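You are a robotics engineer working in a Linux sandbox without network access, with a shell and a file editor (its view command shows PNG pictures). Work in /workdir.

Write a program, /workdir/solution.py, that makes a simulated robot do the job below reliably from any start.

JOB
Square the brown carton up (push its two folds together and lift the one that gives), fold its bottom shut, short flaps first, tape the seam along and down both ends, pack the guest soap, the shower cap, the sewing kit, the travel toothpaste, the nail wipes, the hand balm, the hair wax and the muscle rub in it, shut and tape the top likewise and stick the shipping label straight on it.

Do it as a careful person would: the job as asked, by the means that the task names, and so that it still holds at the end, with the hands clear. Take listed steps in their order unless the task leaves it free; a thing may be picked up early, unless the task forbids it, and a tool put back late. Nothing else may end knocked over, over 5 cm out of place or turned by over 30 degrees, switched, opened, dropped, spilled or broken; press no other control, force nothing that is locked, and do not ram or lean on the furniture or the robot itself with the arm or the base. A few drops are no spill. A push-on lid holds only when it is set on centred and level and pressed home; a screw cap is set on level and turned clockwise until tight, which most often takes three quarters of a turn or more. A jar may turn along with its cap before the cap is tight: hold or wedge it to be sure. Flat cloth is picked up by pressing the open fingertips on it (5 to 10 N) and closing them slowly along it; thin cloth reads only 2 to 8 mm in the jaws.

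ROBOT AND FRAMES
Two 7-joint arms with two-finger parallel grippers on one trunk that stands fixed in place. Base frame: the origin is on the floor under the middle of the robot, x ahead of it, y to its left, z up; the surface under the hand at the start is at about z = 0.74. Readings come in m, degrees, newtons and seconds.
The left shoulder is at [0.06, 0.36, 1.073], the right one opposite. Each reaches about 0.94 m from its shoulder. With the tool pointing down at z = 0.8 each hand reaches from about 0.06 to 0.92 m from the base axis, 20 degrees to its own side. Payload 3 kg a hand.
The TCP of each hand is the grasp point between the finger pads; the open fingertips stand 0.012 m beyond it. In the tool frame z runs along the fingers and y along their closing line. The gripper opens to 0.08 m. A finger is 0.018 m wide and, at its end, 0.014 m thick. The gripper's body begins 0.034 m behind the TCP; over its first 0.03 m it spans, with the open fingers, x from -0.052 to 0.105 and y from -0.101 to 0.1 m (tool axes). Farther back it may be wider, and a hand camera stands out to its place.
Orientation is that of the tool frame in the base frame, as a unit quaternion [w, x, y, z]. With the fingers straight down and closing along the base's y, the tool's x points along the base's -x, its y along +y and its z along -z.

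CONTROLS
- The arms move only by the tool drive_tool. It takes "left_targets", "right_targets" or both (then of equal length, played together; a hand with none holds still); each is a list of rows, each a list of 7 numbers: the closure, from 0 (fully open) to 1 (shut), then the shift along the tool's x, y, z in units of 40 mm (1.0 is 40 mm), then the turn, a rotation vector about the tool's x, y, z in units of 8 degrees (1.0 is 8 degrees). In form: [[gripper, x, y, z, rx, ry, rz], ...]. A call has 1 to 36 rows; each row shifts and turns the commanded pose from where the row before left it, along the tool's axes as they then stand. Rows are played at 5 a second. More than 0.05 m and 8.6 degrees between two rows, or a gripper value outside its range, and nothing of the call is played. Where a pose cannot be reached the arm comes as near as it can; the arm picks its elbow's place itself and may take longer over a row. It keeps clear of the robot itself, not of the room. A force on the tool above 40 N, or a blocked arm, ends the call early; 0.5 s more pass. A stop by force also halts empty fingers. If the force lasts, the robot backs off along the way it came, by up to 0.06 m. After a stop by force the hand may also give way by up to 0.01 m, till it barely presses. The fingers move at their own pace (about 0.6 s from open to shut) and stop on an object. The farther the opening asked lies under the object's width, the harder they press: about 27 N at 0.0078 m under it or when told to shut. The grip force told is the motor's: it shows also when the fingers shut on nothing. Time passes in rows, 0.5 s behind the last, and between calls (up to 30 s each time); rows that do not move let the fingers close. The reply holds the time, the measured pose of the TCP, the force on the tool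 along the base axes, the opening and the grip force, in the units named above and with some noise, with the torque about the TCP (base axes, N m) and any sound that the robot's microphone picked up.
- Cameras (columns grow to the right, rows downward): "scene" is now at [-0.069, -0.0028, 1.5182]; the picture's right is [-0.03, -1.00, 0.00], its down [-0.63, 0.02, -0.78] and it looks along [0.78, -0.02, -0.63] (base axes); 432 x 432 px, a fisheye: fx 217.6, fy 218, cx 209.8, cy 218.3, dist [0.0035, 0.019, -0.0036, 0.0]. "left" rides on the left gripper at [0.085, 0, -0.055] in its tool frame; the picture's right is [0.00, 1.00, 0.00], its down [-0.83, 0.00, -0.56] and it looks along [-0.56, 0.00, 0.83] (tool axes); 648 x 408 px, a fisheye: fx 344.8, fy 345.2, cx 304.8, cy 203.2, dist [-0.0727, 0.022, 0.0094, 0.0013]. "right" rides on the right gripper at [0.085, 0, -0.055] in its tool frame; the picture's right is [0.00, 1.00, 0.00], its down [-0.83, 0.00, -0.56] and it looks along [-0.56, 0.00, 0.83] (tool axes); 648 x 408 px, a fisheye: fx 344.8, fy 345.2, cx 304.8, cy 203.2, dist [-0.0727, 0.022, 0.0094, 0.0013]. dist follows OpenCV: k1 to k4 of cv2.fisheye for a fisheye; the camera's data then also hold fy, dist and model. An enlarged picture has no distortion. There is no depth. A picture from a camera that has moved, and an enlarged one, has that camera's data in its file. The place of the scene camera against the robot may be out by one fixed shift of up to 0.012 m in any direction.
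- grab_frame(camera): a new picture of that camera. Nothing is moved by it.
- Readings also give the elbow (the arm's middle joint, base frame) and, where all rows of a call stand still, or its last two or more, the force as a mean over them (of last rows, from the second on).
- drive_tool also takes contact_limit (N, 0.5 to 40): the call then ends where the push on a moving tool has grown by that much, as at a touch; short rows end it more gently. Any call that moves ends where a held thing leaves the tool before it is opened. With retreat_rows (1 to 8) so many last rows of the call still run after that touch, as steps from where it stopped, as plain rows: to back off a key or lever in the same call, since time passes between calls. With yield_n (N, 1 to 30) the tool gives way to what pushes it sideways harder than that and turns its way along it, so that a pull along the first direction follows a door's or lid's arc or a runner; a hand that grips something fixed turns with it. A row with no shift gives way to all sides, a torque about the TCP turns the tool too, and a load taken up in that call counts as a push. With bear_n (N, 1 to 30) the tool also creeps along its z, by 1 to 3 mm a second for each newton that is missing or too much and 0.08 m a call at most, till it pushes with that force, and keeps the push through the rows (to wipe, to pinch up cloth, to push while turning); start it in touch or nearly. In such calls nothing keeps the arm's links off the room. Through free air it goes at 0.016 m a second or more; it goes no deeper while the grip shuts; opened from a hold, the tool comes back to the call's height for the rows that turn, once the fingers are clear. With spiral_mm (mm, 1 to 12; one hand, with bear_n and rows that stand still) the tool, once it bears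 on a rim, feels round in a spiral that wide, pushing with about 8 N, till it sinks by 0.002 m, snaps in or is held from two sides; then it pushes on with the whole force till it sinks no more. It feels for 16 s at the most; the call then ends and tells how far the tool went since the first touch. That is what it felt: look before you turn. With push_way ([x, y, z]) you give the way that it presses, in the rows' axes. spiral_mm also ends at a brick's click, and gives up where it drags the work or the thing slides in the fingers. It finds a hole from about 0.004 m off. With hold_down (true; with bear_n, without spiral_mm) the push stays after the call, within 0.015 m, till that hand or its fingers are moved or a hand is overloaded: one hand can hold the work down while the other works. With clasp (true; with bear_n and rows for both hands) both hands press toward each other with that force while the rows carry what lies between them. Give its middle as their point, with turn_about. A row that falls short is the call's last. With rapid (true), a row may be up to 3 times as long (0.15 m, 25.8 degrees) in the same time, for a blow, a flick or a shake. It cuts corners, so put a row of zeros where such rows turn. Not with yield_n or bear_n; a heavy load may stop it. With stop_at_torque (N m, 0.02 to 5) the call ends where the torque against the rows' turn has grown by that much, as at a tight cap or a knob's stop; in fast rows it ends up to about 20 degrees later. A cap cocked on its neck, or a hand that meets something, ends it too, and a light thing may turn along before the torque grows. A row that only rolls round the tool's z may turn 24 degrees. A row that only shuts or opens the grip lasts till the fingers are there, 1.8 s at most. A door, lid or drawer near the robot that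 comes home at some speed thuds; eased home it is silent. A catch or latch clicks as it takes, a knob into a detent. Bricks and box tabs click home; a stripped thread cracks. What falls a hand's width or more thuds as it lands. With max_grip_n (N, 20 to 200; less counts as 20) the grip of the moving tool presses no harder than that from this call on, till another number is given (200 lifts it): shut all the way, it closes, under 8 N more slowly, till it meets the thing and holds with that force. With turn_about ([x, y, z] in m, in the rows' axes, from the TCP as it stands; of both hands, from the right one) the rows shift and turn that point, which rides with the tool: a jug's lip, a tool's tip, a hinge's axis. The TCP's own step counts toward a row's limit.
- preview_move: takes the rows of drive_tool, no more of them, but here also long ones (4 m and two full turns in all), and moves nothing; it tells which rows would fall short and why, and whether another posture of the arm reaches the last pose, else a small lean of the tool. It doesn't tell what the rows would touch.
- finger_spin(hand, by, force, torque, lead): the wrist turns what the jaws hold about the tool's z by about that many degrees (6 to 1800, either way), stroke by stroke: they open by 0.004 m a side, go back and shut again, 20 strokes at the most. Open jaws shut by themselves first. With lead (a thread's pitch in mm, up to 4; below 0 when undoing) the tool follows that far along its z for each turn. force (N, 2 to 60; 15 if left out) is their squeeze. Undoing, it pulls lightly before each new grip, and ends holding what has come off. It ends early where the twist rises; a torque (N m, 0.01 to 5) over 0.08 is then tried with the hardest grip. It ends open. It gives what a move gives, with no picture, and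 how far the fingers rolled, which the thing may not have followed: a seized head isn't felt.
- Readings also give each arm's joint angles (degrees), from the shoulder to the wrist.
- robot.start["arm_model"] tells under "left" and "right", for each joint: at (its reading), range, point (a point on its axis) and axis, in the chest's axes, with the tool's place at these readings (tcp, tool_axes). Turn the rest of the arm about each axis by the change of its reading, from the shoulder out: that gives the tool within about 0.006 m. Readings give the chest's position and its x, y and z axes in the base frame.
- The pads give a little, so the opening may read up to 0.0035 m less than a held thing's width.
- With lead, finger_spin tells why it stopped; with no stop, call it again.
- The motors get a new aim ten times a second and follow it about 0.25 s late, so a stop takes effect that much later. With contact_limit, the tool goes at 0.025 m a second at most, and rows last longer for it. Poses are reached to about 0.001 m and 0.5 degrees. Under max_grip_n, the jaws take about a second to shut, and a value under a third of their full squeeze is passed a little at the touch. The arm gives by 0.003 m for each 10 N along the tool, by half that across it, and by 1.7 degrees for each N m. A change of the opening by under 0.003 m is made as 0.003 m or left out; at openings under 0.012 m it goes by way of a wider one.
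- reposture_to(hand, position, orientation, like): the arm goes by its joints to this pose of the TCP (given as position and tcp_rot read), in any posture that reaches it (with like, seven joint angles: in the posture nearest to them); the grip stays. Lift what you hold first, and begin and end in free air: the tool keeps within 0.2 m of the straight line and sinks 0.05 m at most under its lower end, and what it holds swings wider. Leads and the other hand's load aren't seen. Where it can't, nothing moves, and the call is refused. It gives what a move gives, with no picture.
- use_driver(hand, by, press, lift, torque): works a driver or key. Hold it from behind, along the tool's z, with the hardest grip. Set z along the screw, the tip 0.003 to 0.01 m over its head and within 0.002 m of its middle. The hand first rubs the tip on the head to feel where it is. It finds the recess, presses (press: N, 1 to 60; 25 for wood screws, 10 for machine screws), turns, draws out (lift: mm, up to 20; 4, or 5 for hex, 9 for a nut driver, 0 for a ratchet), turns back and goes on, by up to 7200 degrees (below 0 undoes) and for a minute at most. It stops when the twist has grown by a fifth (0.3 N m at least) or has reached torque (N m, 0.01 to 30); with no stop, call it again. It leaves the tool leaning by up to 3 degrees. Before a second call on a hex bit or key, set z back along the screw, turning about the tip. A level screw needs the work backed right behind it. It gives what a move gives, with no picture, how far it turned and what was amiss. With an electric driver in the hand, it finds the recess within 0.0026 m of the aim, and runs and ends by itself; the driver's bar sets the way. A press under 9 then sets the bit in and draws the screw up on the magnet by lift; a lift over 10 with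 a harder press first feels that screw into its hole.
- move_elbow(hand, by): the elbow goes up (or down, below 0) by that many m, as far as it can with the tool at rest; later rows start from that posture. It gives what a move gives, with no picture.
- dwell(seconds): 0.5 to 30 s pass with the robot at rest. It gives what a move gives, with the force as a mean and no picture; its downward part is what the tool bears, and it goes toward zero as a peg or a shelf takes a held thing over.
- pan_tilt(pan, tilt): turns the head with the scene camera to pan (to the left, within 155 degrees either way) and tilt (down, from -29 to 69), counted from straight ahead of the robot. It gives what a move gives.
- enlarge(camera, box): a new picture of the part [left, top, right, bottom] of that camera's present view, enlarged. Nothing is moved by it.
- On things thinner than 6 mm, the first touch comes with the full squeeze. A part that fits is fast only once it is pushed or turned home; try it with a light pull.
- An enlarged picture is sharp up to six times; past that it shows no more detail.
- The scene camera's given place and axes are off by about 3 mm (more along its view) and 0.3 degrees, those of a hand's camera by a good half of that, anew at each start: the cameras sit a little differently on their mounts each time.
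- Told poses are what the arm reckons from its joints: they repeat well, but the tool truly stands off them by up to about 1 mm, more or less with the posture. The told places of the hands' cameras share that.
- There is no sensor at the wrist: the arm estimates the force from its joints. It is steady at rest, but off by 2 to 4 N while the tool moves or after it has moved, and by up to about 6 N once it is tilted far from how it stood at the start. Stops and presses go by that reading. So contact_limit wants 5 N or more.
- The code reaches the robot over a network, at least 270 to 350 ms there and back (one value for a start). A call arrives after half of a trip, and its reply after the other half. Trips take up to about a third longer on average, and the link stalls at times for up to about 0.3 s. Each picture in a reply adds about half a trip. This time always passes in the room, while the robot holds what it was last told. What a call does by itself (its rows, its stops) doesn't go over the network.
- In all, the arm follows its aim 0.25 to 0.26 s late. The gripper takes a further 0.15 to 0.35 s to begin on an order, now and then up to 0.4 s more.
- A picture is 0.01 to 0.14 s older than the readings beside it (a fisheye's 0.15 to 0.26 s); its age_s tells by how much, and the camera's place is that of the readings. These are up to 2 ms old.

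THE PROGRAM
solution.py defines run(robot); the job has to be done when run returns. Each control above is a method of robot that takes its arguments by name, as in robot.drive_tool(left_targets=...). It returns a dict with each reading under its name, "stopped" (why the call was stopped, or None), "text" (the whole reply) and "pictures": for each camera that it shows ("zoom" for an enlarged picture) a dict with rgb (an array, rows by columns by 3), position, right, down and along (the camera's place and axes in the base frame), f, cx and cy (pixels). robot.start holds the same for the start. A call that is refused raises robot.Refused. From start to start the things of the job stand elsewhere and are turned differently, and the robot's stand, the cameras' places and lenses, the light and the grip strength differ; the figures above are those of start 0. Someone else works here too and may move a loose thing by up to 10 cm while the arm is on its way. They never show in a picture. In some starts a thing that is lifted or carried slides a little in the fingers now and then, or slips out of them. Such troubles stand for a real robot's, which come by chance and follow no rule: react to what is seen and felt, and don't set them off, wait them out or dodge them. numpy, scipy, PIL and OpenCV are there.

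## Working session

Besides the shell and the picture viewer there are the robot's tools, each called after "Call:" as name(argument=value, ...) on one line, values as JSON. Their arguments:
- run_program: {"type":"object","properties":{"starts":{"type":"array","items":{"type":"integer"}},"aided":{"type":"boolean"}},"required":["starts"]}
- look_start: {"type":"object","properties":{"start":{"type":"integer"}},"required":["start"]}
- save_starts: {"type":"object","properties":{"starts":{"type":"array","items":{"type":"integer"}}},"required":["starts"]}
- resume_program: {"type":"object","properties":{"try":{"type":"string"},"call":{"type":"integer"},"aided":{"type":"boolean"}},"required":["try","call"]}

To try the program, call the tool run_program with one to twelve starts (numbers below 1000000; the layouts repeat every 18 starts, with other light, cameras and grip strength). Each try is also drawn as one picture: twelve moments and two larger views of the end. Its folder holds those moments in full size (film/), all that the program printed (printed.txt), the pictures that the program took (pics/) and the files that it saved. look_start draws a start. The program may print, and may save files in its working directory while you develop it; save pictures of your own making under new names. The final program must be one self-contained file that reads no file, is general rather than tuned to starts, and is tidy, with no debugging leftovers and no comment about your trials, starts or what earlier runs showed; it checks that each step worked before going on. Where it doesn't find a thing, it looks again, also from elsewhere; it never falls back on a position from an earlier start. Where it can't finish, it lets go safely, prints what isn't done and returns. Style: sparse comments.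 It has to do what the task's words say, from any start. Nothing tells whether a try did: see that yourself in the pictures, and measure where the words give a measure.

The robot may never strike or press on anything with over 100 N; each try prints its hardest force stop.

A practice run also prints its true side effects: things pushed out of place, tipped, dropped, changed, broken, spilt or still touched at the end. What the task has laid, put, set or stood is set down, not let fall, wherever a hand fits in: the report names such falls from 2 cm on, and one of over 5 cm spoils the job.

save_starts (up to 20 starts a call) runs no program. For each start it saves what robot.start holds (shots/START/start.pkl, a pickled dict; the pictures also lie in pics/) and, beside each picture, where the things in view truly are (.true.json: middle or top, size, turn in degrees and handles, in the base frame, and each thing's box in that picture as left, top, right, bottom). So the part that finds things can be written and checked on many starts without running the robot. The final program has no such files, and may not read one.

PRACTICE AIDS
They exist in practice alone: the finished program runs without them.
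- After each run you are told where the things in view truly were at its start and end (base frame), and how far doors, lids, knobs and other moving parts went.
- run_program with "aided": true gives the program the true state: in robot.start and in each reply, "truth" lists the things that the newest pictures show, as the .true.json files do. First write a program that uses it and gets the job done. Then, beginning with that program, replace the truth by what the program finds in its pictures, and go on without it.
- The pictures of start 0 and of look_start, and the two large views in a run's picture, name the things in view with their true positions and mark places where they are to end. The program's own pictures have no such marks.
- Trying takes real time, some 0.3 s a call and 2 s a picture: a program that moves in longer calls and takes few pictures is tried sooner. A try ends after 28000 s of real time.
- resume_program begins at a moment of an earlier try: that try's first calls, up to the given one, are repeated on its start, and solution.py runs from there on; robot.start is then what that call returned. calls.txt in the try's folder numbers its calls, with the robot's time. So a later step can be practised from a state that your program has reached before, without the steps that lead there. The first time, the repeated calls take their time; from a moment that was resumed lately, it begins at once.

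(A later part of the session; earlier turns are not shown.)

```bash
cd /workdir; ls; ls src dev; wc -l src/*.py; cat dev/build.sh
```

```text
__pycache__
dev
pics
runs
shots
solution.py
src
start0
dev:
base.py
build.sh
core.py
dbg.py
dry.py
e1.py
e10.py
e11.py
e12.py
e13.py
e14.py
e14base.py
e15.py
e16.py
e16base.py
e17.py
e18.py
e18base.py
e19.py
e2.py
e20.py
e21.py
e22.py
e23.py
e23base.py
e24.py
e3.py
e4.py
e5.py
e6.py
e7.py
e8.py
e9.py
ed.py
exp.sh
handview.py
kin.py
l.sh
layouts.py
log.sh
masks.py
mk.sh
mont.py
notes.sh
ortho.py
rec.py
s1.py
s2.py
see.py
show.py
t1.py
t2.py
t3.py
t4.py
t5.py
t6.py
t7.py
t8.py
t9.py
tables.json
trace.py
v.sh
x1.py
x2.py
x3.py
x4.py
x5.py
x6.py
x7.py
x8.py
x9.py

src:
a_base.py
b_shapes.py
c_see.py
d_find.py
e_arms.py
f_plan.py
g_poses.py
h_job.py
z_run.py
  130 src/a_base.py
   47 src/b_shapes.py
  175 src/c_see.py
  141 src/d_find.py
  122 src/e_arms.py
   94 src/f_plan.py
  117 src/g_poses.py
  679 src/h_job.py
   26 src/z_run.py
 1531 total
#!/bin/bash
# build.sh [final | stop_after_method|- [run call]]
cd /workdir
if [ "$1" = final ]; then cat src/*.py > solution.py; else
cat src/*.py dev/dbg.py dev/trace.py > solution.py
if [ -n "$1" ] && [ "$1" != - ]; then sed -i "s/^STOP_AFTER = None/STOP_AFTER = '$1'/" solution.py; fi
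if [ -n "$2" ]; then sed -i "s/^REPLAY = None/REPLAY = ('$2', $3)/" solution.py; fi; fi
python3 -m py_compile solution.py
```

```bash
cd /workdir; cat src/h_job.py
```

```text
# ---------------------------------------------------------------- the job

def within(frame, poses):
    return {hand: frame @ np.array(path) for hand, path in poses.items()}


def through(poses):
    return {hand: [pair[hand] for pair in poses] for hand in SIDE}


def require(condition, trouble):
    if not condition:
        raise Trouble(trouble)


class Job:
    def __init__(self, robot):
        self.arms = Arms(robot)
        self.table = self.clutter = self.spot = self.gun = self.label = None
        self.tube, self.angle = None, 0
        self.carton, self.height, self.flaps = None, TALL, np.zeros(4)
        self.goods, self.unpacked = [], list(GOODS)
        self.held = self.last = None

    def let_go(self):
        """Sets down what a hand still holds, where it came from, and lifts both hands clear."""
        arms = self.arms
        arms.sync(*SIDE)
        if self.held:
            (hand, home), self.held = self.held, None
            if arms.width(hand) > .015:
                arms.travel(self.carry_height(), **{hand: raised(home, .02)})
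                arms.go(**{hand: raised(home, .001)}, speed=.03)
        for hand in SIDE:
            if arms.opening[hand] < arms.width(hand) - .002:
                arms.jaws(hand, min(arms.width(hand) + .015, .08))
        away = {hand: (0, .03 * side * (arms.aim[hand][2, 2] > -.5), .01) for hand, side in SIDE.items()}
        arms.move_by(**away)
        arms.move_by(**{hand: (0, 0, max(0, 1 - arms.aim[hand][2, 3])) for hand in SIDE})

    def look_again(self):
        if self.spot is None:
            return
        self.look_around()
        if self.carton is None:
            self.look_at_tube()
        else:
            self.look_at_carton(self.carton, self.flaps, (0, 0, 0, 0), (60, 60, -75, -75), (88, 88, 40, 40))

    def attempt(self, step, tries):
        for left in reversed(range(tries)):
            try:
                return step()
            except Trouble:
                self.let_go()
                if not left:
                    raise
            self.look_again()

    # ------------------------------------------------------------ looking

    def fixtures(self):
        return [part for pose, shape in ((self.gun, GUN), (self.label, FEEDER)) if pose is not None for part in placed(pose, shape)]

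    def loose(self, but=None):
        return [part for good in self.goods if good is not but for part in good.shape()]

    def card(self):
        if self.carton is None:
            return placed(self.tube, tube_shape(self.angle if self.angle > 6 else 0))
        return placed(self.carton, carton_shape(self.height, self.flaps))

    def overviews(self):
        """Pictures of the whole table, each time from elsewhere."""
        for x, aside in ((.66, 0), (.6, -.08), (.64, .07)):
            views = []
            self.arms.opening.update(left=.08, right=.08)
            for y in ((.33, -.18), (.08, -.48)):
                self.arms.travel(1.05, **{hand: tool((x, y[i] + aside, 1.11), 0, -12) for i, hand in enumerate(SIDE)})
                views += [self.arms.view(hand) for hand in SIDE]
            yield views

    def survey(self):
        for views in self.overviews():
            self.table = find_table(views)
            self.gun, self.label = find_gun(views, self.table), find_label(views, self.table)
            tube = find_tube(views, self.table, self.fixtures())
            if tube and self.gun is not None and self.label is not None:
                self.tube, self.angle = tube
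                if self.see_goods(views):
                    break
        else:
            raise Trouble('not all things of the job were found')
        self.clutter = find_clutter(views, self.table, self.fixtures() + self.card() + self.loose())
        x = max(.645, Plan.POINTS[self.table][:, 0].min() + .1)
        self.spot = flat(x, max(0, self.gun[1, 3] + .34), -400 * (x - .645))

    def see_goods(self, views):
        handle = apply(self.gun, block((-.17, 0), (-.045, .01), (0, .055)))
        unmarked = {self.last.name: Plan.grown(self.clutter, .015) == 0} if self.last else None
        self.goods = find_goods(views, self.table, self.fixtures() + self.card() + [handle], self.unpacked, unmarked)
        return len(self.goods) == len(self.unpacked)

    def look_around(self):
        """Finds the gun and the goods anew. The good last handled may be hidden by the open carton."""
        for views in self.overviews():
            gun = find_gun(views, self.table, self.gun)
            self.gun = self.gun if gun is None else gun
            if self.see_goods(views):
                return
        missing = set(self.unpacked) - {good.name for good in self.goods}
        require(self.height == TOP and self.last and missing == {self.last.name}, 'one of the goods is lost')

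    def close_views(self):
        """Pictures of the carton's place from the front corners, each time from elsewhere."""
        x, y = self.spot[:2, 3]
        height = 1.12 if self.height > TOP else 1.05
        for back, aside in ((.13, .22), (.17, .16), (.08, .27)):
            self.arms.opening.update(left=0, right=0)
            self.arms.travel(height - .06, **both(lambda side: tool((x - back, y + side * aside, height))))
            for hand in SIDE:
                if self.arms.wound(hand) > 15:
                    self.arms.unwind(hand)
            yield [self.arms.view(hand) for hand in SIDE]

    def look_at_tube(self):
        for views in self.close_views():
            if found := find_tube(views, self.table, self.fixtures() + self.loose()):
                self.tube, self.angle = found
                return
        raise Trouble('the carton does not lie where it should')

    def look_at_carton(self, expected, *flaps):
        for views in self.close_views():
            if found := find_carton(views, self.table, self.fixtures() + self.loose(), self.height, expected, flaps):
                self.carton, self.flaps = found
                return views
        raise Trouble('the carton does not stand as it should')

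    # ------------------------------------------------------------ goods

    def obstacles(self, parts):
        return Obstacles(np.maximum(Plan.heights(self.fixtures() + parts), self.clutter))

    def carry_height(self):
        return .88 if self.carton is None else .96

    def flat_spot(self):
        return flat(self.spot[0, 3], self.spot[1, 3] + .036, 0)

    def lane(self):
        """The part of the table that the carton, the hands and the gun need."""
        room = [block((-.3, x), (-.3, y), [1]) for x, y in ((.105, .245), (.135, .155), (.275, .05))]
        parts = placed(flat(*self.spot[:2, 3], 0), room) + [apply(self.gun, block((-.2, .05), (-.14, .11), [1]))]
        if self.carton is None:
            parts += [np.vstack(placed(self.tube, tube_shape(0)) + placed(self.flat_spot(), tube_shape(0)))]
        return Plan.grown(Plan.heights(parts), .008) > 0

    def open_carton(self):
        return placed(raised(self.spot, TOP), carton_shape(TOP, (0, 0, -78, -78)))

    def get_ready(self, hand):
        """Parks the other hand, and unwinds this one's arm if need be."""
        arms = self.arms
        other, = set(SIDE) - {hand}
        parked = tool((.5, .45 * SIDE[other], 1.05))
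        if apart(arms.aim[other], parked)[0] > .02:
            arms.travel(self.carry_height(), **{other: parked})
        if arms.wound(hand) > 45:
            arms.travel(self.carry_height(), **{hand: tool((.5, .25 * SIDE[hand], 1.08))})
            arms.unwind(hand)

    def approach(self, good, hand, pose, opening):
        """Brings the hand over the good, has a close look, and goes down to `pose` in the good's frame."""
        arms = self.arms
        self.get_ready(hand)
        arms.opening[hand] = max(opening, .04)
        arms.travel(self.carry_height(), **{hand: raised(good.pose @ pose, .06)})
        evidence = good_evidence([arms.view(hand)], self.table, self.fixtures() + self.card() + self.loose(good))
        seen, fit = evidence.locate(good.shape(np.eye(4)), *good.pose[:2, 3], [yaw_of(good.pose)], .004)
        if good.round:
            seen[:3, :3] = good.pose[:3, :3]
        distance, angle = apart(seen, good.pose)
        require(fit > .2 and distance < .012 and angle < 15, f'the {good.name} is not where it was')
        good.pose, arms.opening[hand] = seen, opening
        arms.go(**{hand: [raised(seen @ pose, z) for z in (.06, .03)]}, speed=.06)
        arms.go(**{hand: seen @ pose}, contact_limit=12)

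    def take(self, good, grip):
        self.last = good
        self.approach(good, grip.hand, grip.pose, grip.opening)
        width = self.arms.jaws(grip.hand, 0)
        require(min(good.size) - .005 < width < grip.opening - .003, f'the {good.name} is not well gripped')
        self.held = grip.hand, good.pose @ grip.pose

    def draw_near(self, candidates):
        for good in candidates:
            if plan := pull(good, self.obstacles(self.card() + self.loose(good))):
                hand, press, path = plan
                move = inverse(good.pose) @ path
                self.approach(good, hand, raised(press, .004), 0)
                self.arms.go(**{hand: good.pose @ raised(press, -.003)}, speed=.02)
                self.arms.go(**{hand: good.pose @ move @ raised(press, -.003)}, speed=.04, spin=15)
                self.arms.move_by(**{hand: (0, 0, .06)})
                good.pose = good.pose @ move[-1]
                return True

    def carry(self, good, grip, goal):
        """Brings the held good over the goal, no higher than it takes to clear what stands on the way."""
        arms, hand = self.arms, grip.hand
        ground = TABLE + np.maximum(Plan.grown(self.obstacles(self.card() + self.loose(good)).heights, .03), .03)
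        body = np.vstack([hand_points(grip.width), *good.shape(inverse(grip.pose))])
        path = np.array(sweep(hand, arms.aim[hand], goal, 17))
        levels = [T[2, 3] + (Plan.at(ground, apply(T, body)) - apply(T, body)[:, 2]).max() + .02 for T in path]
        path[:, 2, 3] = np.minimum(maximum_filter1d(levels, 3), self.carry_height())
        arms.go(**{hand: path[0]})
        arms.go(**{hand: path[1:]}, rest=1)
        arms.sync(hand, share=.3)

    def release(self, good, grip, slack):
        width = self.arms.width(grip.hand)
        require(width > .015, f'the {good.name} slipped out')
        self.arms.jaws(grip.hand, min(width + slack, .08))
        self.held = self.last = None
        self.arms.move_by(**{grip.hand: (0, 0, self.carry_height() - self.arms.aim[grip.hand][2, 3])})

    def set_aside(self, candidates):
        """Moves one of these goods to a free place."""
        later = self.obstacles(self.open_carton())
        allowed = (Plan.depth(self.table) > .025) & ~self.lane()
        for good in candidates:
            now = self.obstacles(self.card() + self.loose(good))
            plans = [(*free_place(good, grip, now, later, allowed), grip) for grip in grips(good, now, False)[:4]]
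            cost, place, grip = min(plans, key=lambda plan: plan[0] + plan[2].cost, default=(np.inf, None, None))
            if cost < np.inf:
                self.take(good, grip)
                self.carry(good, grip, place @ grip.pose)
                self.arms.go(**{grip.hand: raised(place @ grip.pose, .02)}, speed=.12)
                self.arms.go(**{grip.hand: raised(place @ grip.pose, .001)}, speed=.03)
                self.release(good, grip, grip.opening - grip.width)
                good.pose = place
                return True

    def make_room(self):
        """Clears the carton's lane of goods, and slides the flat carton to its spot."""
        later = self.obstacles(self.open_carton())
        for _ in range(3 * len(GOODS)):
            lane = self.lane()
            awkward = [good for good in self.goods if Plan.at(lane, good.shape()[0]).any() or not grips(good, later, True)]
            awkward.sort(key=lambda good: good.pose[0, 3])
            if self.set_aside(awkward):
                continue
            distance, angle = apart(self.tube, self.flat_spot())
            if self.angle < 12 and (distance > .012 or angle > 4):
                self.slide_flat()
            elif not self.draw_near(awkward):
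                require(not any(Plan.at(lane, good.shape()[0]).any() for good in self.goods), 'goods stay in the way')
                return
        raise Trouble('the goods stay in the way')

    def put_in(self, good, grip):
        x, y, behind = BERTHS[good.name]
        heading = 180 if x < 0 else 0
        berth = self.carton @ shift(x, y, LONG_CREASE + CARD - .034) @ turn('z', heading) @ tool((-behind, 0, 0))
        self.take(good, grip)
        self.carry(good, grip, berth)
        self.arms.go(**{grip.hand: raised(berth, .075)}, speed=.12)
        try:
            self.arms.go(**{grip.hand: berth}, contact_limit=12)
        except Trouble:
            require(self.arms.pose(grip.hand)[2, 3] < berth[2, 3] + .024, f'the {good.name} does not go in')
        self.release(good, grip, .012)
        self.goods.remove(good)
        self.unpacked.remove(good.name)

    def put_next_in(self):
        for good in self.goods:
            if ways := grips(good, self.obstacles(self.card() + self.loose(good)), True):
                self.put_in(good, ways[0])
                return True

    def push_carton(self, y):
        """Pushes the open carton sideways, with two fingers against the inside of a long wall."""
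        hand = 'left' if y > self.carton[1, 3] else 'right'
        side, goal = SIDE[hand], flat(self.spot[0, 3], y, yaw_of(self.spot), self.carton[2, 3])
        inside, against = (tool((0, side * (WIDE / 2 - HALF_FINGER - gap), LONG_CREASE - .008), -90 * side) for gap in (.015, 0))
        self.get_ready(hand)
        self.arms.opening[hand] = .08
        self.arms.travel(self.carry_height(), **{hand: raised(self.carton @ inside, .055)})
        self.arms.go(**{hand: self.carton @ inside}, contact_limit=10)
        self.arms.go(**{hand: [self.carton @ against, goal @ against, goal @ inside]}, speed=.06)
        self.arms.move_by(**{hand: (0, 0, .12)})
        self.look_at_carton(goal, self.flaps)
        self.look_around()

    def pack(self):
        """A good that the carton hides or hems in is fetched while the carton is pushed out of the way."""
        later, middle = self.obstacles(self.open_carton()), self.spot[1, 3]
        for _ in range(len(GOODS) + 6):
            lost = len(self.goods) < len(self.unpacked)
            if abs(self.carton[1, 3] - middle) > .05:
                if lost:
                    print(f'The {self.last.name} is not on the table; it may have fallen into the carton.')
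                    self.unpacked, self.last = [good.name for good in self.goods], None
                hemmed = [good for good in self.goods if not grips(good, later, True)]
                if not (self.set_aside(hemmed) or self.draw_near(hemmed)):
                    self.push_carton(middle)
< truncated lines 310-396 >
        goal = raised(self.spot, self.height)
        pinch = tool((0, FLANK - CARD / 2, TALL - .015), 180)
        for _ in range(3):
            distance, angle = apart(self.carton, goal)
            if distance < .012 and angle < 4:
                return
            self.arms.opening['left'] = .04
            self.arms.travel(goal[2, 3] + .17, left=raised(self.carton @ pinch, .04))
            self.arms.go(left=self.carton @ pinch, speed=.08)
            self.arms.jaws('left', 0)
            self.arms.go(left=[raised(blend(self.carton, goal, share), .002) @ pinch for share in np.linspace(0, 1, 7)], speed=.1, spin=30)
            self.arms.go(left=goal @ pinch, speed=.02)
            self.arms.jaws('left', .04)
            self.arms.move_by(left=(0, 0, .05))
            self.look_at_carton(goal, self.flaps)
        raise Trouble('the carton cannot be turned')

    def fold_short_bottom(self):
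        def tuck(angles, gap=0.):
            return within(self.carton, both(lambda side: [tucking_across(side, angle, gap) for angle in angles]))
        self.arms.opening.update(left=.08, right=.08)
        self.arms.travel(1.05, **within(raised(self.carton, .04), both(lambda side: tucking_across(side, 0, .025))))
        self.arms.go(**tuck([0], .015))
        self.arms.go(**tuck(np.linspace(0, 150, 13)), speed=.05, rest=2)
        self.arms.go(**tuck(np.linspace(150, 60, 7)), speed=.08)
        self.arms.move_by(left=(0, .03, .09), right=(0, -.03, .09))
        self.look_at_carton(self.carton, (85, 85, 0, 0))
        require(min(self.flaps[:2]) > 45, 'the short bottom flaps are not folded')

    def fold_long_bottom(self):
        def fold(angles, gap=0.):
            return within(self.carton, both(lambda side: [folding(side, angle, gap) for angle in angles]))
        arms = self.arms
        arms.opening.update(left=.06, right=.06)
        arms.travel(1.05, **within(raised(self.carton, .04), both(lambda side: folding(side, 0, .035))))
        arms.go(**fold([0], .012))
        arms.go(**fold(np.linspace(0, 90, 10)), speed=.05, rest=1)
        arms.go(**fold(np.linspace(80, 30, 5)), speed=.08)
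        arms.move_by(left=(0, .03, .05), right=(0, -.03, .05))
        self.look_at_carton(self.carton, (90, 90, 45, 45))
        require(min(self.flaps[2:]) > 25, 'the long bottom flaps are not folded')

    def shut_bottom(self):
        arms = self.arms
        arms.opening['left'] = .07
        arms.travel(1.02, left=self.carton @ straddling(.08))
        arms.go(left=self.carton @ straddling(.029), speed=.08, rest=1)
        for gap, opening, speed in ((.009, .058, .05), (-.009, .05, .03)):
            arms.opening['left'] = opening
            arms.go(left=self.carton @ straddling(gap), speed=speed)
        self.tape(BOTTOM_TAIL)

    def turn_over(self):
        middle = self.carton
        on_end, upright = (flat(*self.spot[:2, 3], 0, TABLE + z) for z in (END, TOP))
        self.tip_over(middle, shift(0, 0, .015) @ turn('y', -55), FLANK, on_end, .92)
        self.tip_over(on_end, shift(-.04, 0, 0) @ turn('y', -90), FLANK, upright, .92)
        self.arms.move_by(left=(0, .04, .1), right=(0, -.04, .1))
        self.height = TOP
        self.look_at_carton(upright, np.zeros(4))
        self.straighten()

    def splay(self):
        def push(angles, gap=0.):
            return within(self.carton, both(lambda side: [splaying(side, angle, gap) for angle in angles]))
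        arms = self.arms
        arms.opening.update(left=.06, right=.06)
        arms.travel(.98, **within(raised(self.carton, .06), both(lambda side: splaying(side, 0, .016))))
        arms.go(**push([0], .016), speed=.1)
        arms.go(**push(np.linspace(0, -145, 13)), speed=.06, rest=2)
        arms.go(**push(np.linspace(-145, -30, 7)), speed=.1)
        arms.move_by(left=(0, 0, .08), right=(0, 0, .08))
        self.look_at_carton(self.carton, (0, 0, -78, -78))
        require(max(self.flaps[2:]) < -60, 'the long top flaps are not spread')

    def fold_short_top(self):
        def tuck(angles, gap=0.):
            return within(self.carton, both(lambda side: [tucking(side, angle, gap) for angle in angles]))
        arms = self.arms
        arms.opening.update(left=.08, right=0)
        arms.travel(.98, **both(lambda side: shift(0, .05 * side, .07) @ self.carton @ tucking(side, 0, .012)))
        arms.go(**within(raised(self.carton, .06), both(lambda side: tucking(side, 0, .012))))
        arms.go(**tuck([0], .012), speed=.1)
        arms.go(**tuck(np.linspace(0, 112, 9)), speed=.06, rest=2)
        arms.go(**tuck(np.linspace(112, 40, 7)), speed=.1)
        arms.move_by(left=(0, 0, .07), right=(0, 0, .07))
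        arms.move_by(left=(0, .12, 0), right=(0, -.12, 0))
        self.look_at_carton(self.carton, (55, 55, *self.flaps[2:]))
        require(min(self.flaps[:2]) > 35, 'the short top flaps are not folded')

    def shut_top(self):
        def shove(side, angles, gap=0.):
            return [carton @ shoving(side, angle, gap, .06 if side < 0 else 0) for angle in angles]
        arms, carton = self.arms, self.carton
        left, right = np.where(self.flaps[2:] < -10, -78, 0)
        arms.opening.update(left=0, right=.05)
        arms.travel(.98, left=carton @ palming(.14), right=shift(0, -.03, .08) @ shove(-1, [right], .02)[0])
        arms.go(right=shove(-1, [right], .02), speed=.1)
        if right < 0:
            arms.go([carton @ palming(gap) for gap in (.05, .01, -.005)], speed=.05, rest=1)
        arms.go(right=shove(-1, np.linspace(right, 62, 13)), speed=.08, rest=1)
        arms.go(carton @ palming(.1 if right < 0 else .14), speed=.08)
        arms.opening['left'] = .05
        arms.go(shift(0, .03, .1) @ shove(1, [left], .02)[0], shove(-1, (70, 80, 88)), speed=.1)
        arms.go(shove(1, [left], .02), shove(-1, [90], -.002), speed=.1, rest=1)
        arms.go(shove(1, np.linspace(left, 80, 14)), speed=.08, rest=2)
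        arms.go(shove(1, np.linspace(70, -20, 6)) + [shift(0, .02, .05) @ shove(1, [-20])[0]], speed=.1)
        arms.opening['left'] = .058
        arms.travel(0, left=raised(carton @ straddling(.012, 0), .05))
        arms.go(carton @ straddling(.012, 0), speed=.1)
        arms.go([carton @ straddling(0, angle) for angle in np.linspace(0, 80, 7)], speed=.06)
        arms.go(carton @ straddling(-.009), speed=.03, rest=1)
        arms.move_by(right=(0, -.08, .08))
        self.tape(TOP_TAIL)

    # ------------------------------------------------------------ tape

    def gun_grip(self):
        """The grip on the gun's handle, tilted no more than it takes to keep the hand off the label's feeder."""
        feeder = Obstacles(Plan.heights(placed(self.label, FEEDER)))
        handle = shift(0, -.0175, .03)
        for tilt in range(0, 13, 2):
            grip = raised(self.gun, .0003 * tilt) @ handle @ turn('x', -tilt) @ inverse(handle) @ GUN_GRIP
            if feeder.cost('right', np.array([grip, grip @ turn('z', -8)]), .055).max() < np.inf:
                break
        return grip, tilt

    def take_gun(self):
        arms = self.arms
        for _ in range(4):
            arms.opening['right'] = .055
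            arms.travel(.93, right=self.gun @ shift(-.04, 0, .16) @ GUN_GRIP)
            found = find_gun([arms.view('right')], self.table, self.gun)
            require(found is not None, 'the tape gun is not where it was')
            moved, self.gun = apart(found, self.gun)[0] > .015, found
            if moved:
                continue
            grip, _ = self.gun_grip()
            arms.travel(0, right=raised(grip @ turn('z', -8), .05))
            try:
                arms.go(right=grip @ turn('z', -8), contact_limit=12)
                arms.go(right=grip, rest=1)
                require(.018 < arms.jaws('right', 0) < .034, 'the tape gun is not well gripped')
                return arms.go(right=[raised(grip, .1), self.over_gun()], speed=.15)
            except Trouble:
                arms.jaws('right', .055)
        raise Trouble('the tape gun cannot be taken')

    def over_gun(self):
        return shift(.7, self.gun[1, 3], max(.94, self.carton[2, 3] + .12)) @ GUN_GRIP

    def put_gun_back(self):
        arms = self.arms
        grip, tilt = self.gun_grip()
        home = raised(grip, .002 + .06 * sin(tilt))
        x, y, z = (inverse(self.carton) @ arms.aim['right'] @ ROLLER)[:3, 3]
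        if abs(y) < .15:
            arms.move_by(right=(.015 if x > 0 else -.03, 0, .005))
            up = raised(arms.aim['right'], max(TOP + .04 - z, 0))
            arms.go(right=[up, shift(0, -.14, 0) @ up, self.over_gun()])
        arms.travel(.88, right=raised(home, .03))
        arms.go(right=home, speed=.03, rest=1)
        arms.jaws('right', .055)
        arms.go(right=[home @ turn('z', -8), raised(home, .15) @ turn('z', -8)], speed=.15, spin=20)

    def tape(self, tail):
        """The left hand already holds both long flaps down."""
        self.take_gun()
        try:
            self.roll_tape(tail)
        finally:
            if self.arms.width('right') > .015:
                self.put_gun_back()
        self.arms.move_by(left=(0, .02, .06))
        self.look_at_carton(self.carton, np.full(4, 90))
        require(min(self.flaps) > 70, 'the tape does not hold the flaps')

    def roll_tape(self, tail):
        """Up the far end, along the seam and down the near end, where the blade cuts it."""
        arms, roller = self.arms, ROLLER.copy()
        far, near, top, low = END + ROLLER_RADIUS, -END - ROLLER_RADIUS, TOP + ROLLER_RADIUS, TOP - tail

        def holding(*point):
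            return self.carton @ rolling(*point) @ inverse(roller)

        def roll(*points, speed=.03, **options):
            arms.go(right=[holding(*point) for point in points], speed=speed, **options)

        def lag():
            return ((arms.pose('right') - arms.aim['right']) @ roller)[:3, 3]

        def bear(point, normal, preload):
            """From free air on, corrects the roller's place in the hand until the carton holds it back by the preload."""
            normal, idle = self.carton[:3, :3] @ normal, lag()
            for _ in range(6):
                roll(point, speed=.02, rest=1)
                missing = preload - normal @ (lag() - idle)
                if abs(missing) < .0008:
                    return
                roller[:3, 3] += normal @ arms.aim['right'][:3, :3] * np.clip(1.2 * missing, -.006, .006)
            require(abs(missing) < .003, 'the tape gun does not meet the carton')

        def unrolled():
            sounds = arms.heard()
            return 'rip' in sounds and 'snap' not in sounds

        above = holding(far + .013, TOP + .05, 0)
        arms.go(right=[shift(0, -.15, 0) @ above, above], rest=1)
        arms.sync('right', share=.5)
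        roll((far + .013, low, 0), speed=.1, rest=1)
        bear((far - .015, low, 0), (1, 0, 0), .01)
        roll((far - .015, low + .012, 0), speed=.02)
        require('rip' in arms.heard(), 'the tape does not stick to the far end')
        roll((far - .015, TOP - .006, 0), (far - .012, top, 0), (END - .006, top + .004, 0), (END - .014, top + .004, 0), speed=.02, rest=1)
        whole = unrolled()
        bear((END - .014, top - .005, 0), (0, 0, 1), .0042)
        roll((END - .04, top - .005, 0))
        arms.go([self.carton @ straddling(.014), self.carton @ steadying(.01)])
        arms.go(self.carton @ steadying(-.0065), speed=.03)
        roll((0, top - .005, 5), (.005 - END, top - .005, 10), speed=.04)
        whole &= unrolled()
        roll((-.006 - END, top + .002, 30), (near - .004, TOP + .004, 55), (near - .004, TOP - .013, 60), spin=20, rest=1)
        bear((near + .007, TOP - .013, 60), (-1, 0, 0), .0062)
        roll((near + .007, low + .022, 60), speed=.02)
        whole &= 'snap' not in arms.heard()
        roll((near + .007, low + .004, 60), speed=.02, rest=1)
        whole &= 'rip' in arms.heard()
        roll((near - .008, low + .004, 60), (near - .008, low + .008, 40), spin=15)
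        for deeper in np.arange(0, .013, .002):
            roll((near + deeper, low + .008, 40), rest=2)
            if 'snap' in arms.heard():
                break
        require(whole, 'the tape does not lie in one piece')

    # ------------------------------------------------------------ the label

    def take_label(self):
        """The hand tilts and rolls by way of poses that keep the wrist within its range."""
        arms = self.arms
        arms.opening['right'] = .05
        arms.travel(.98, left=tool((.55, .35, 1)), right=self.label @ tool((-.05, 0, LABEL_HEIGHT + .14), 0, 14))
        found = find_label([arms.view('right')], self.table, self.label)
        require(found is not None, 'the label is not where it was')
        self.label = found
        lifted = found @ shift(-.03, 0, .12) @ pinching(0)
        point, heading = lifted[:3, 3], yaw_of(found) + 25
        tilting = [tool((.6, -.4, 1.02), -70), tool((.65, point[1], 1), heading, 30, 90), tool(point, heading, 56, 90), lifted]
        arms.travel(0, right=tilting[0])
        arms.go(right=tilting[1:] + [raised(found @ pinching(.05), .07)])
        arms.go(right=found @ pinching(.04), speed=.1, rest=1)
        arms.go(right=found @ pinching(0), speed=.04)
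        arms.jaws('right', 0)
        arms.go(right=[found @ shift(-.01, 0, .02) @ pinching(0), lifted], speed=.05)
        arms.go(right=tilting[2::-1], speed=.15)

    def stick_label(self):
        def lay(*steps, **options):
            arms.go(right=[carton @ laying(*step) for step in steps], **options)

        arms, carton, upright = self.arms, self.carton, tool((.6, -.3, 1.02), 150)
        self.take_label()
        arms.travel(0, right=upright)
        lay((35, -.011, .14), rest=1)
        arms.opening['left'] = .052
        arms.travel(0, left=shift(0, .1, 0) @ carton @ pinning(.0725, .025, .05))
        lay((35, -.011, .085), (35, -.014, .072), (42, -.026, .056), (50, -.035, .038), (58, -.038, .022), speed=.04, spin=15)
        arms.go(carton @ pinning(.0725, .025, .012), speed=.1)
        arms.go(carton @ pinning(.0725, .025, -.005), speed=.03, rest=1)
        arms.jaws('right', .012)
        lay((58, -.044, .021), (58, -.056, .021), (58, -.064, .022), (58, -.08, .025), speed=.02)
        arms.go(right=[carton @ laying(58, -.1, .08), shift(0, -.2, .06) @ carton @ laying(58, -.1, .08), upright])
        arms.move_by(left=(0, 0, .015))
        arms.opening['left'] = .042
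        for x in (.021, .007, -.007, -.021):
            arms.go(carton @ pinning(x, .005, .008), speed=.05, rest=1)
            arms.go(carton @ pinning(x, .005, -.0045), speed=.03, rest=1)
            arms.go(carton @ pinning(x, .005, .008), speed=.05)
        arms.move_by(left=(0, .1, .1))
        views = self.look_at_carton(carton, self.flaps)
        askew = find_stuck_label(views, self.carton @ LABEL_PLACE)
        require(askew is not None, 'the label is not on the carton')
        if abs(askew) > 10:
            print(f'The label sticks {abs(askew):.0f} degrees askew.')
```

```bash
cd /workdir; sed -n 305,400p src/h_job.py; cat src/z_run.py src/a_base.py
```

```text
                    print(f'The {self.last.name} is not on the table; it may have fallen into the carton.')
                    self.unpacked, self.last = [good.name for good in self.goods], None
                hemmed = [good for good in self.goods if not grips(good, later, True)]
                if not (self.set_aside(hemmed) or self.draw_near(hemmed)):
                    self.push_carton(middle)
            elif not self.unpacked:
                return self.look_at_carton(self.carton, self.flaps)
            elif lost or not (self.put_next_in() or self.set_aside(self.goods) or self.draw_near(self.goods)):
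                stray = self.last if lost else self.goods[0]
                self.push_carton(middle + (.14 if stray.pose[1, 3] < middle else -.14))
        raise Trouble('the goods cannot be taken')

    # ------------------------------------------------------------ the carton

    def slide_flat(self):
        def pressing(pose, z):
            return within(pose, {'left': fingertip((-.02, .05, z), 0, 15, 1), 'right': fingertip((0, -.2, z), -90)})
        goal = self.flat_spot()
        self.arms.opening.update(left=.04, right=.04)
        self.arms.travel(.9, **pressing(self.tube, .025))
        self.arms.go(**pressing(self.tube, .0055), speed=.03, rest=1)
        self.arms.go(**through([pressing(blend(self.tube, goal, share), .0055) for share in (.5, 1)]), speed=.08, spin=15, rest=1)
        self.arms.go(**pressing(goal, .03))
        self.look_at_tube()

    def pop_open(self):
        """Pushes the folds together and lifts the right one; lays the carton down again if it stays flat."""
        def squeeze(*steps):
            arms.go(**within(self.tube, through([squeezing(*step) for step in steps])), speed=.03, rest=1)
            return arms.squeeze()
        arms = self.arms
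        arms.travel(.9, **within(raised(self.tube, .025), squeezing(2.3, -.006)))
        squeeze((2.3, -.006))
        more = np.clip((34 - squeeze((2.3, .016))) / 2000, 0, .006)
        if squeeze((2.3, .016 + more), (6, .015 + more), (10, .013 + more), (15, .01), (20, .007), (30, .004), (35, .003)) < 11:
            return True
        squeeze((20, .004), (4, .006))

    def bend_open(self):
        arms, tube, start = self.arms, self.tube, self.angle
        arms.opening.update(left=.06, right=.06)
        try:
            if start < 12:
                if not self.pop_open():
                    return
                start = 35
            else:
                arms.travel(1, **within(raised(tube, .03), bending(start, start, .015)))
                arms.go(**within(tube, through([bending(start, start, .015), bending(start, start)])), speed=.05)
            arms.go(**within(tube, through([bending(angle) for angle in np.linspace(start, 137, 21)])), speed=.06, rest=2)
            back = [bending(130), bending(120), bending(110, 90), bending(100, 90), bending(90, 82)]
            arms.go(**within(tube, through(back)), speed=.06)
        finally:
            arms.move_by(left=(0, .03, .015), right=(0, -.03, .015))

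    def square_up(self):
        for _ in range(6):
            distance, angle = apart(self.tube, self.flat_spot())
            if self.angle > 72:
                return
            if self.angle < 12 and (distance > .012 or angle > 4):
                self.slide_flat()
            else:
                self.bend_open()
                self.look_at_tube()
        raise Trouble('the carton does not open')

    def tip_over(self, start, hold, half, end, lift):
        """Clasps the carton, whose middle is at `start`, and tips it forward by a quarter turn to stand at `end`."""
        def at(share, z, squeeze=.007):
            middle = blend(start, end, share)
            return clasping(raised(middle, z - middle[2, 3]) @ turn('y', 90 * share) @ hold, half - squeeze)
        arms = self.arms
        arms.opening.update(left=.04, right=.04)
        arms.go(**at(0, start[2, 3] + .05, -.045))
        arms.go(**at(0, start[2, 3], -.012), speed=.1)
        arms.go(**at(0, start[2, 3]), speed=.03, rest=2)
        require(arms.squeeze() > 5, 'the carton is not between the hands')
        path = (0, start[2, 3] + .03), (.17, lift), (.5, lift + .005), (.8, lift), (1, end[2, 3] + .015)
        arms.go(**through([at(*step) for step in path]), speed=.08, spin=22, rest=1)
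        arms.go(**at(1, end[2, 3] + .001), speed=.02, rest=2)
        arms.go(**at(1, end[2, 3] + .001, -.02), speed=.08)

    def stand_up(self):
        middle = self.tube @ shift(0, -(WIDE / 2 + .028) * cos(self.angle), FLANK)
        end = flat(self.spot[0, 3] + .02, self.spot[1, 3], 0, TABLE + TALL)
        self.tip_over(middle, shift(0, 0, .028) @ turn('y', -30), END, end, .9)
        self.arms.move_by(left=(0, .02, .1), right=(0, -.02, .1))
        self.look_at_carton(end @ turn('z', 90), np.zeros(4))

    def straighten(self):
        """Turns and shifts the carton to its spot by a pinch on a long flap."""
        goal = raised(self.spot, self.height)
        pinch = tool((0, FLANK - CARD / 2, TALL - .015), 180)
        for _ in range(3):
            distance, angle = apart(self.carton, goal)


def run(robot):
    job = Job(robot)
    steps = [
        ('finding the things', job.survey, 2),
        ('making room', job.make_room, 6),
        ('squaring the carton up', job.square_up, 3),
        ('standing it on end', job.stand_up, 3),
        ('folding the short bottom flaps', job.fold_short_bottom, 3),
        ('turning it seam forward', job.straighten, 3),
        ('folding the long bottom flaps', job.fold_long_bottom, 3),
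        ('taping the bottom', job.shut_bottom, 4),
        ('turning it over', job.turn_over, 3),
        ('spreading the top flaps', job.splay, 3),
        ('packing the goods', job.pack, 8),
        ('folding the short top flaps', job.fold_short_top, 3),
        ('shutting and taping the top', job.shut_top, 4),
        ('sticking the label on', job.stick_label, 3),
    ]
    for done, (_, step, tries) in enumerate(steps):
        try:
            job.attempt(step, tries)
        except Trouble as trouble:
            print(f'Stopped because {trouble}. Not done:', ', '.join(name for name, *_ in steps[done:]))
            return
"""Squares a flat carton up, tapes its bottom, packs it, tapes its top and labels it."""
import re
from dataclasses import dataclass

import cv2
import numpy as np
from scipy.ndimage import maximum_filter1d
from scipy.spatial.transform import Rotation

SIDE = {'left': 1, 'right': -1}
TABLE = 0.74
TIP, HALF_FINGER = 0.012, 0.009

LONG, WIDE, CARD, FLAP = 0.22, 0.15, 0.0035, 0.075
LONG_CREASE, SHORT_CREASE = 0.051, 0.047  # above the carton's middle
TOP, END, FLANK = 0.0528, LONG / 2 + CARD, WIDE / 2 + CARD
TALL = LONG_CREASE + FLAP
LABEL_HEIGHT, LABEL_LONG, LABEL_WIDE = 0.075, 0.114, 0.076

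# name: size, hue, least strength of colour, range of lightness
GOODS = {
    'guest soap': ((.062, .042, .026), 89, .4, (-3, 1)),
    'shower cap': ((.060, .040, .024), -58, .3, (0, 1)),
    'sewing kit': ((.064, .042, .022), 6, .85, (-.45, 1)),
    'travel toothpaste': ((.084, .028, .026), -168, .5, (-3, 1)),
    'nail wipes': ((.070, .030, .030), -38, .6, (-3, 0)),
    'hand balm': ((.040, .040, .036), -107, .4, (-3, 1)),
    'hair wax': ((.040, .040, .036), -7, .45, (-3, -.25)),
    'muscle rub': ((.040, .040, .036), 143, .45, (-3, 1)),
}
# name: where in the carton its middle goes, and how far behind that the fingers hold it
BERTHS = {
    'guest soap': (0, -.023, -.008), 'shower cap': (.07, -.023, .017), 'sewing kit': (-.07, -.023, .017),
    'travel toothpaste': (.047, -.027, 0), 'nail wipes': (-.047, -.027, 0),
    'hand balm': (.052, .023, 0), 'hair wax': (.005, .023, 0), 'muscle rub': (-.052, .023, 0),
}
CARD_HUE, GUN_HUE = 5, -35


class Trouble(Exception):
    pass


# ---------------------------------------------------------------- geometry

def shift(x, y=None, z=None):
    T = np.eye(4)
    T[:3, 3] = x if y is None else (x, y, z)
    return T


def turn(axis, degrees):
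    T = np.eye(4)
    i, j = {'x': (1, 2), 'y': (2, 0), 'z': (0, 1)}[axis]
    T[i, i] = T[j, j] = cos(degrees)
    T[j, i], T[i, j] = sin(degrees), -sin(degrees)
    return T


def sin(degrees):
    return np.sin(np.radians(degrees))


def cos(degrees):
    return np.cos(np.radians(degrees))


def wrap(degrees, period=360):
    return (degrees + period / 2) % period - period / 2


def flat(x, y, yaw, z=TABLE):
    return shift(x, y, z) @ turn('z', yaw)


def yaw_of(T):
    return np.degrees(np.arctan2(T[1, 0], T[0, 0]))


def apply(T, points):
    return np.asarray(points, float) @ T[:3, :3].T + T[:3, 3]


def inverse(T):
    return np.linalg.inv(T)


def rotvec(T):
    return Rotation.from_matrix(T[:3, :3]).as_rotvec()


def apart(A, B):
    D = inverse(A) @ B
    return np.linalg.norm(D[:3, 3]), np.degrees(np.linalg.norm(rotvec(D)))


def blend(A, B, share):
    T = shift(A[:3, 3] + (B[:3, 3] - A[:3, 3]) * share)
    T[:3, :3] = A[:3, :3] @ Rotation.from_rotvec(rotvec(inverse(A) @ B) * share).as_matrix()
    return T


def raised(T, by):
    return shift(0, 0, by) @ T


def tool(point, heading=0., lean=0., roll=0.):
    """Fingers down, then leant so that they point along `heading`. Unless rolled, the camera is behind them."""
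    return shift(point) @ turn('z', heading) @ turn('y', 180 - lean) @ turn('z', roll)


def fingertip(point, heading=0., lean=0., edge=0):
    """The tool with its tip at a point: the tip's middle, or its edge toward (1) or away from (-1) the heading."""
    return tool(point, heading, lean) @ shift(edge * HALF_FINGER, 0, -TIP)


def both(path):
    return {hand: path(side) for hand, side in SIDE.items()}


def block(xs, ys, zs):
    return np.array([[x, y, z] for x in xs for y in ys for z in zs], float)


def drum(x, y, radius, zs):
    return np.array([[x + radius * cos(a), y + radius * sin(a), z] for a in range(0, 360, 20) for z in zs])


def placed(T, parts):
    return [apply(T, part) for part in parts]
```

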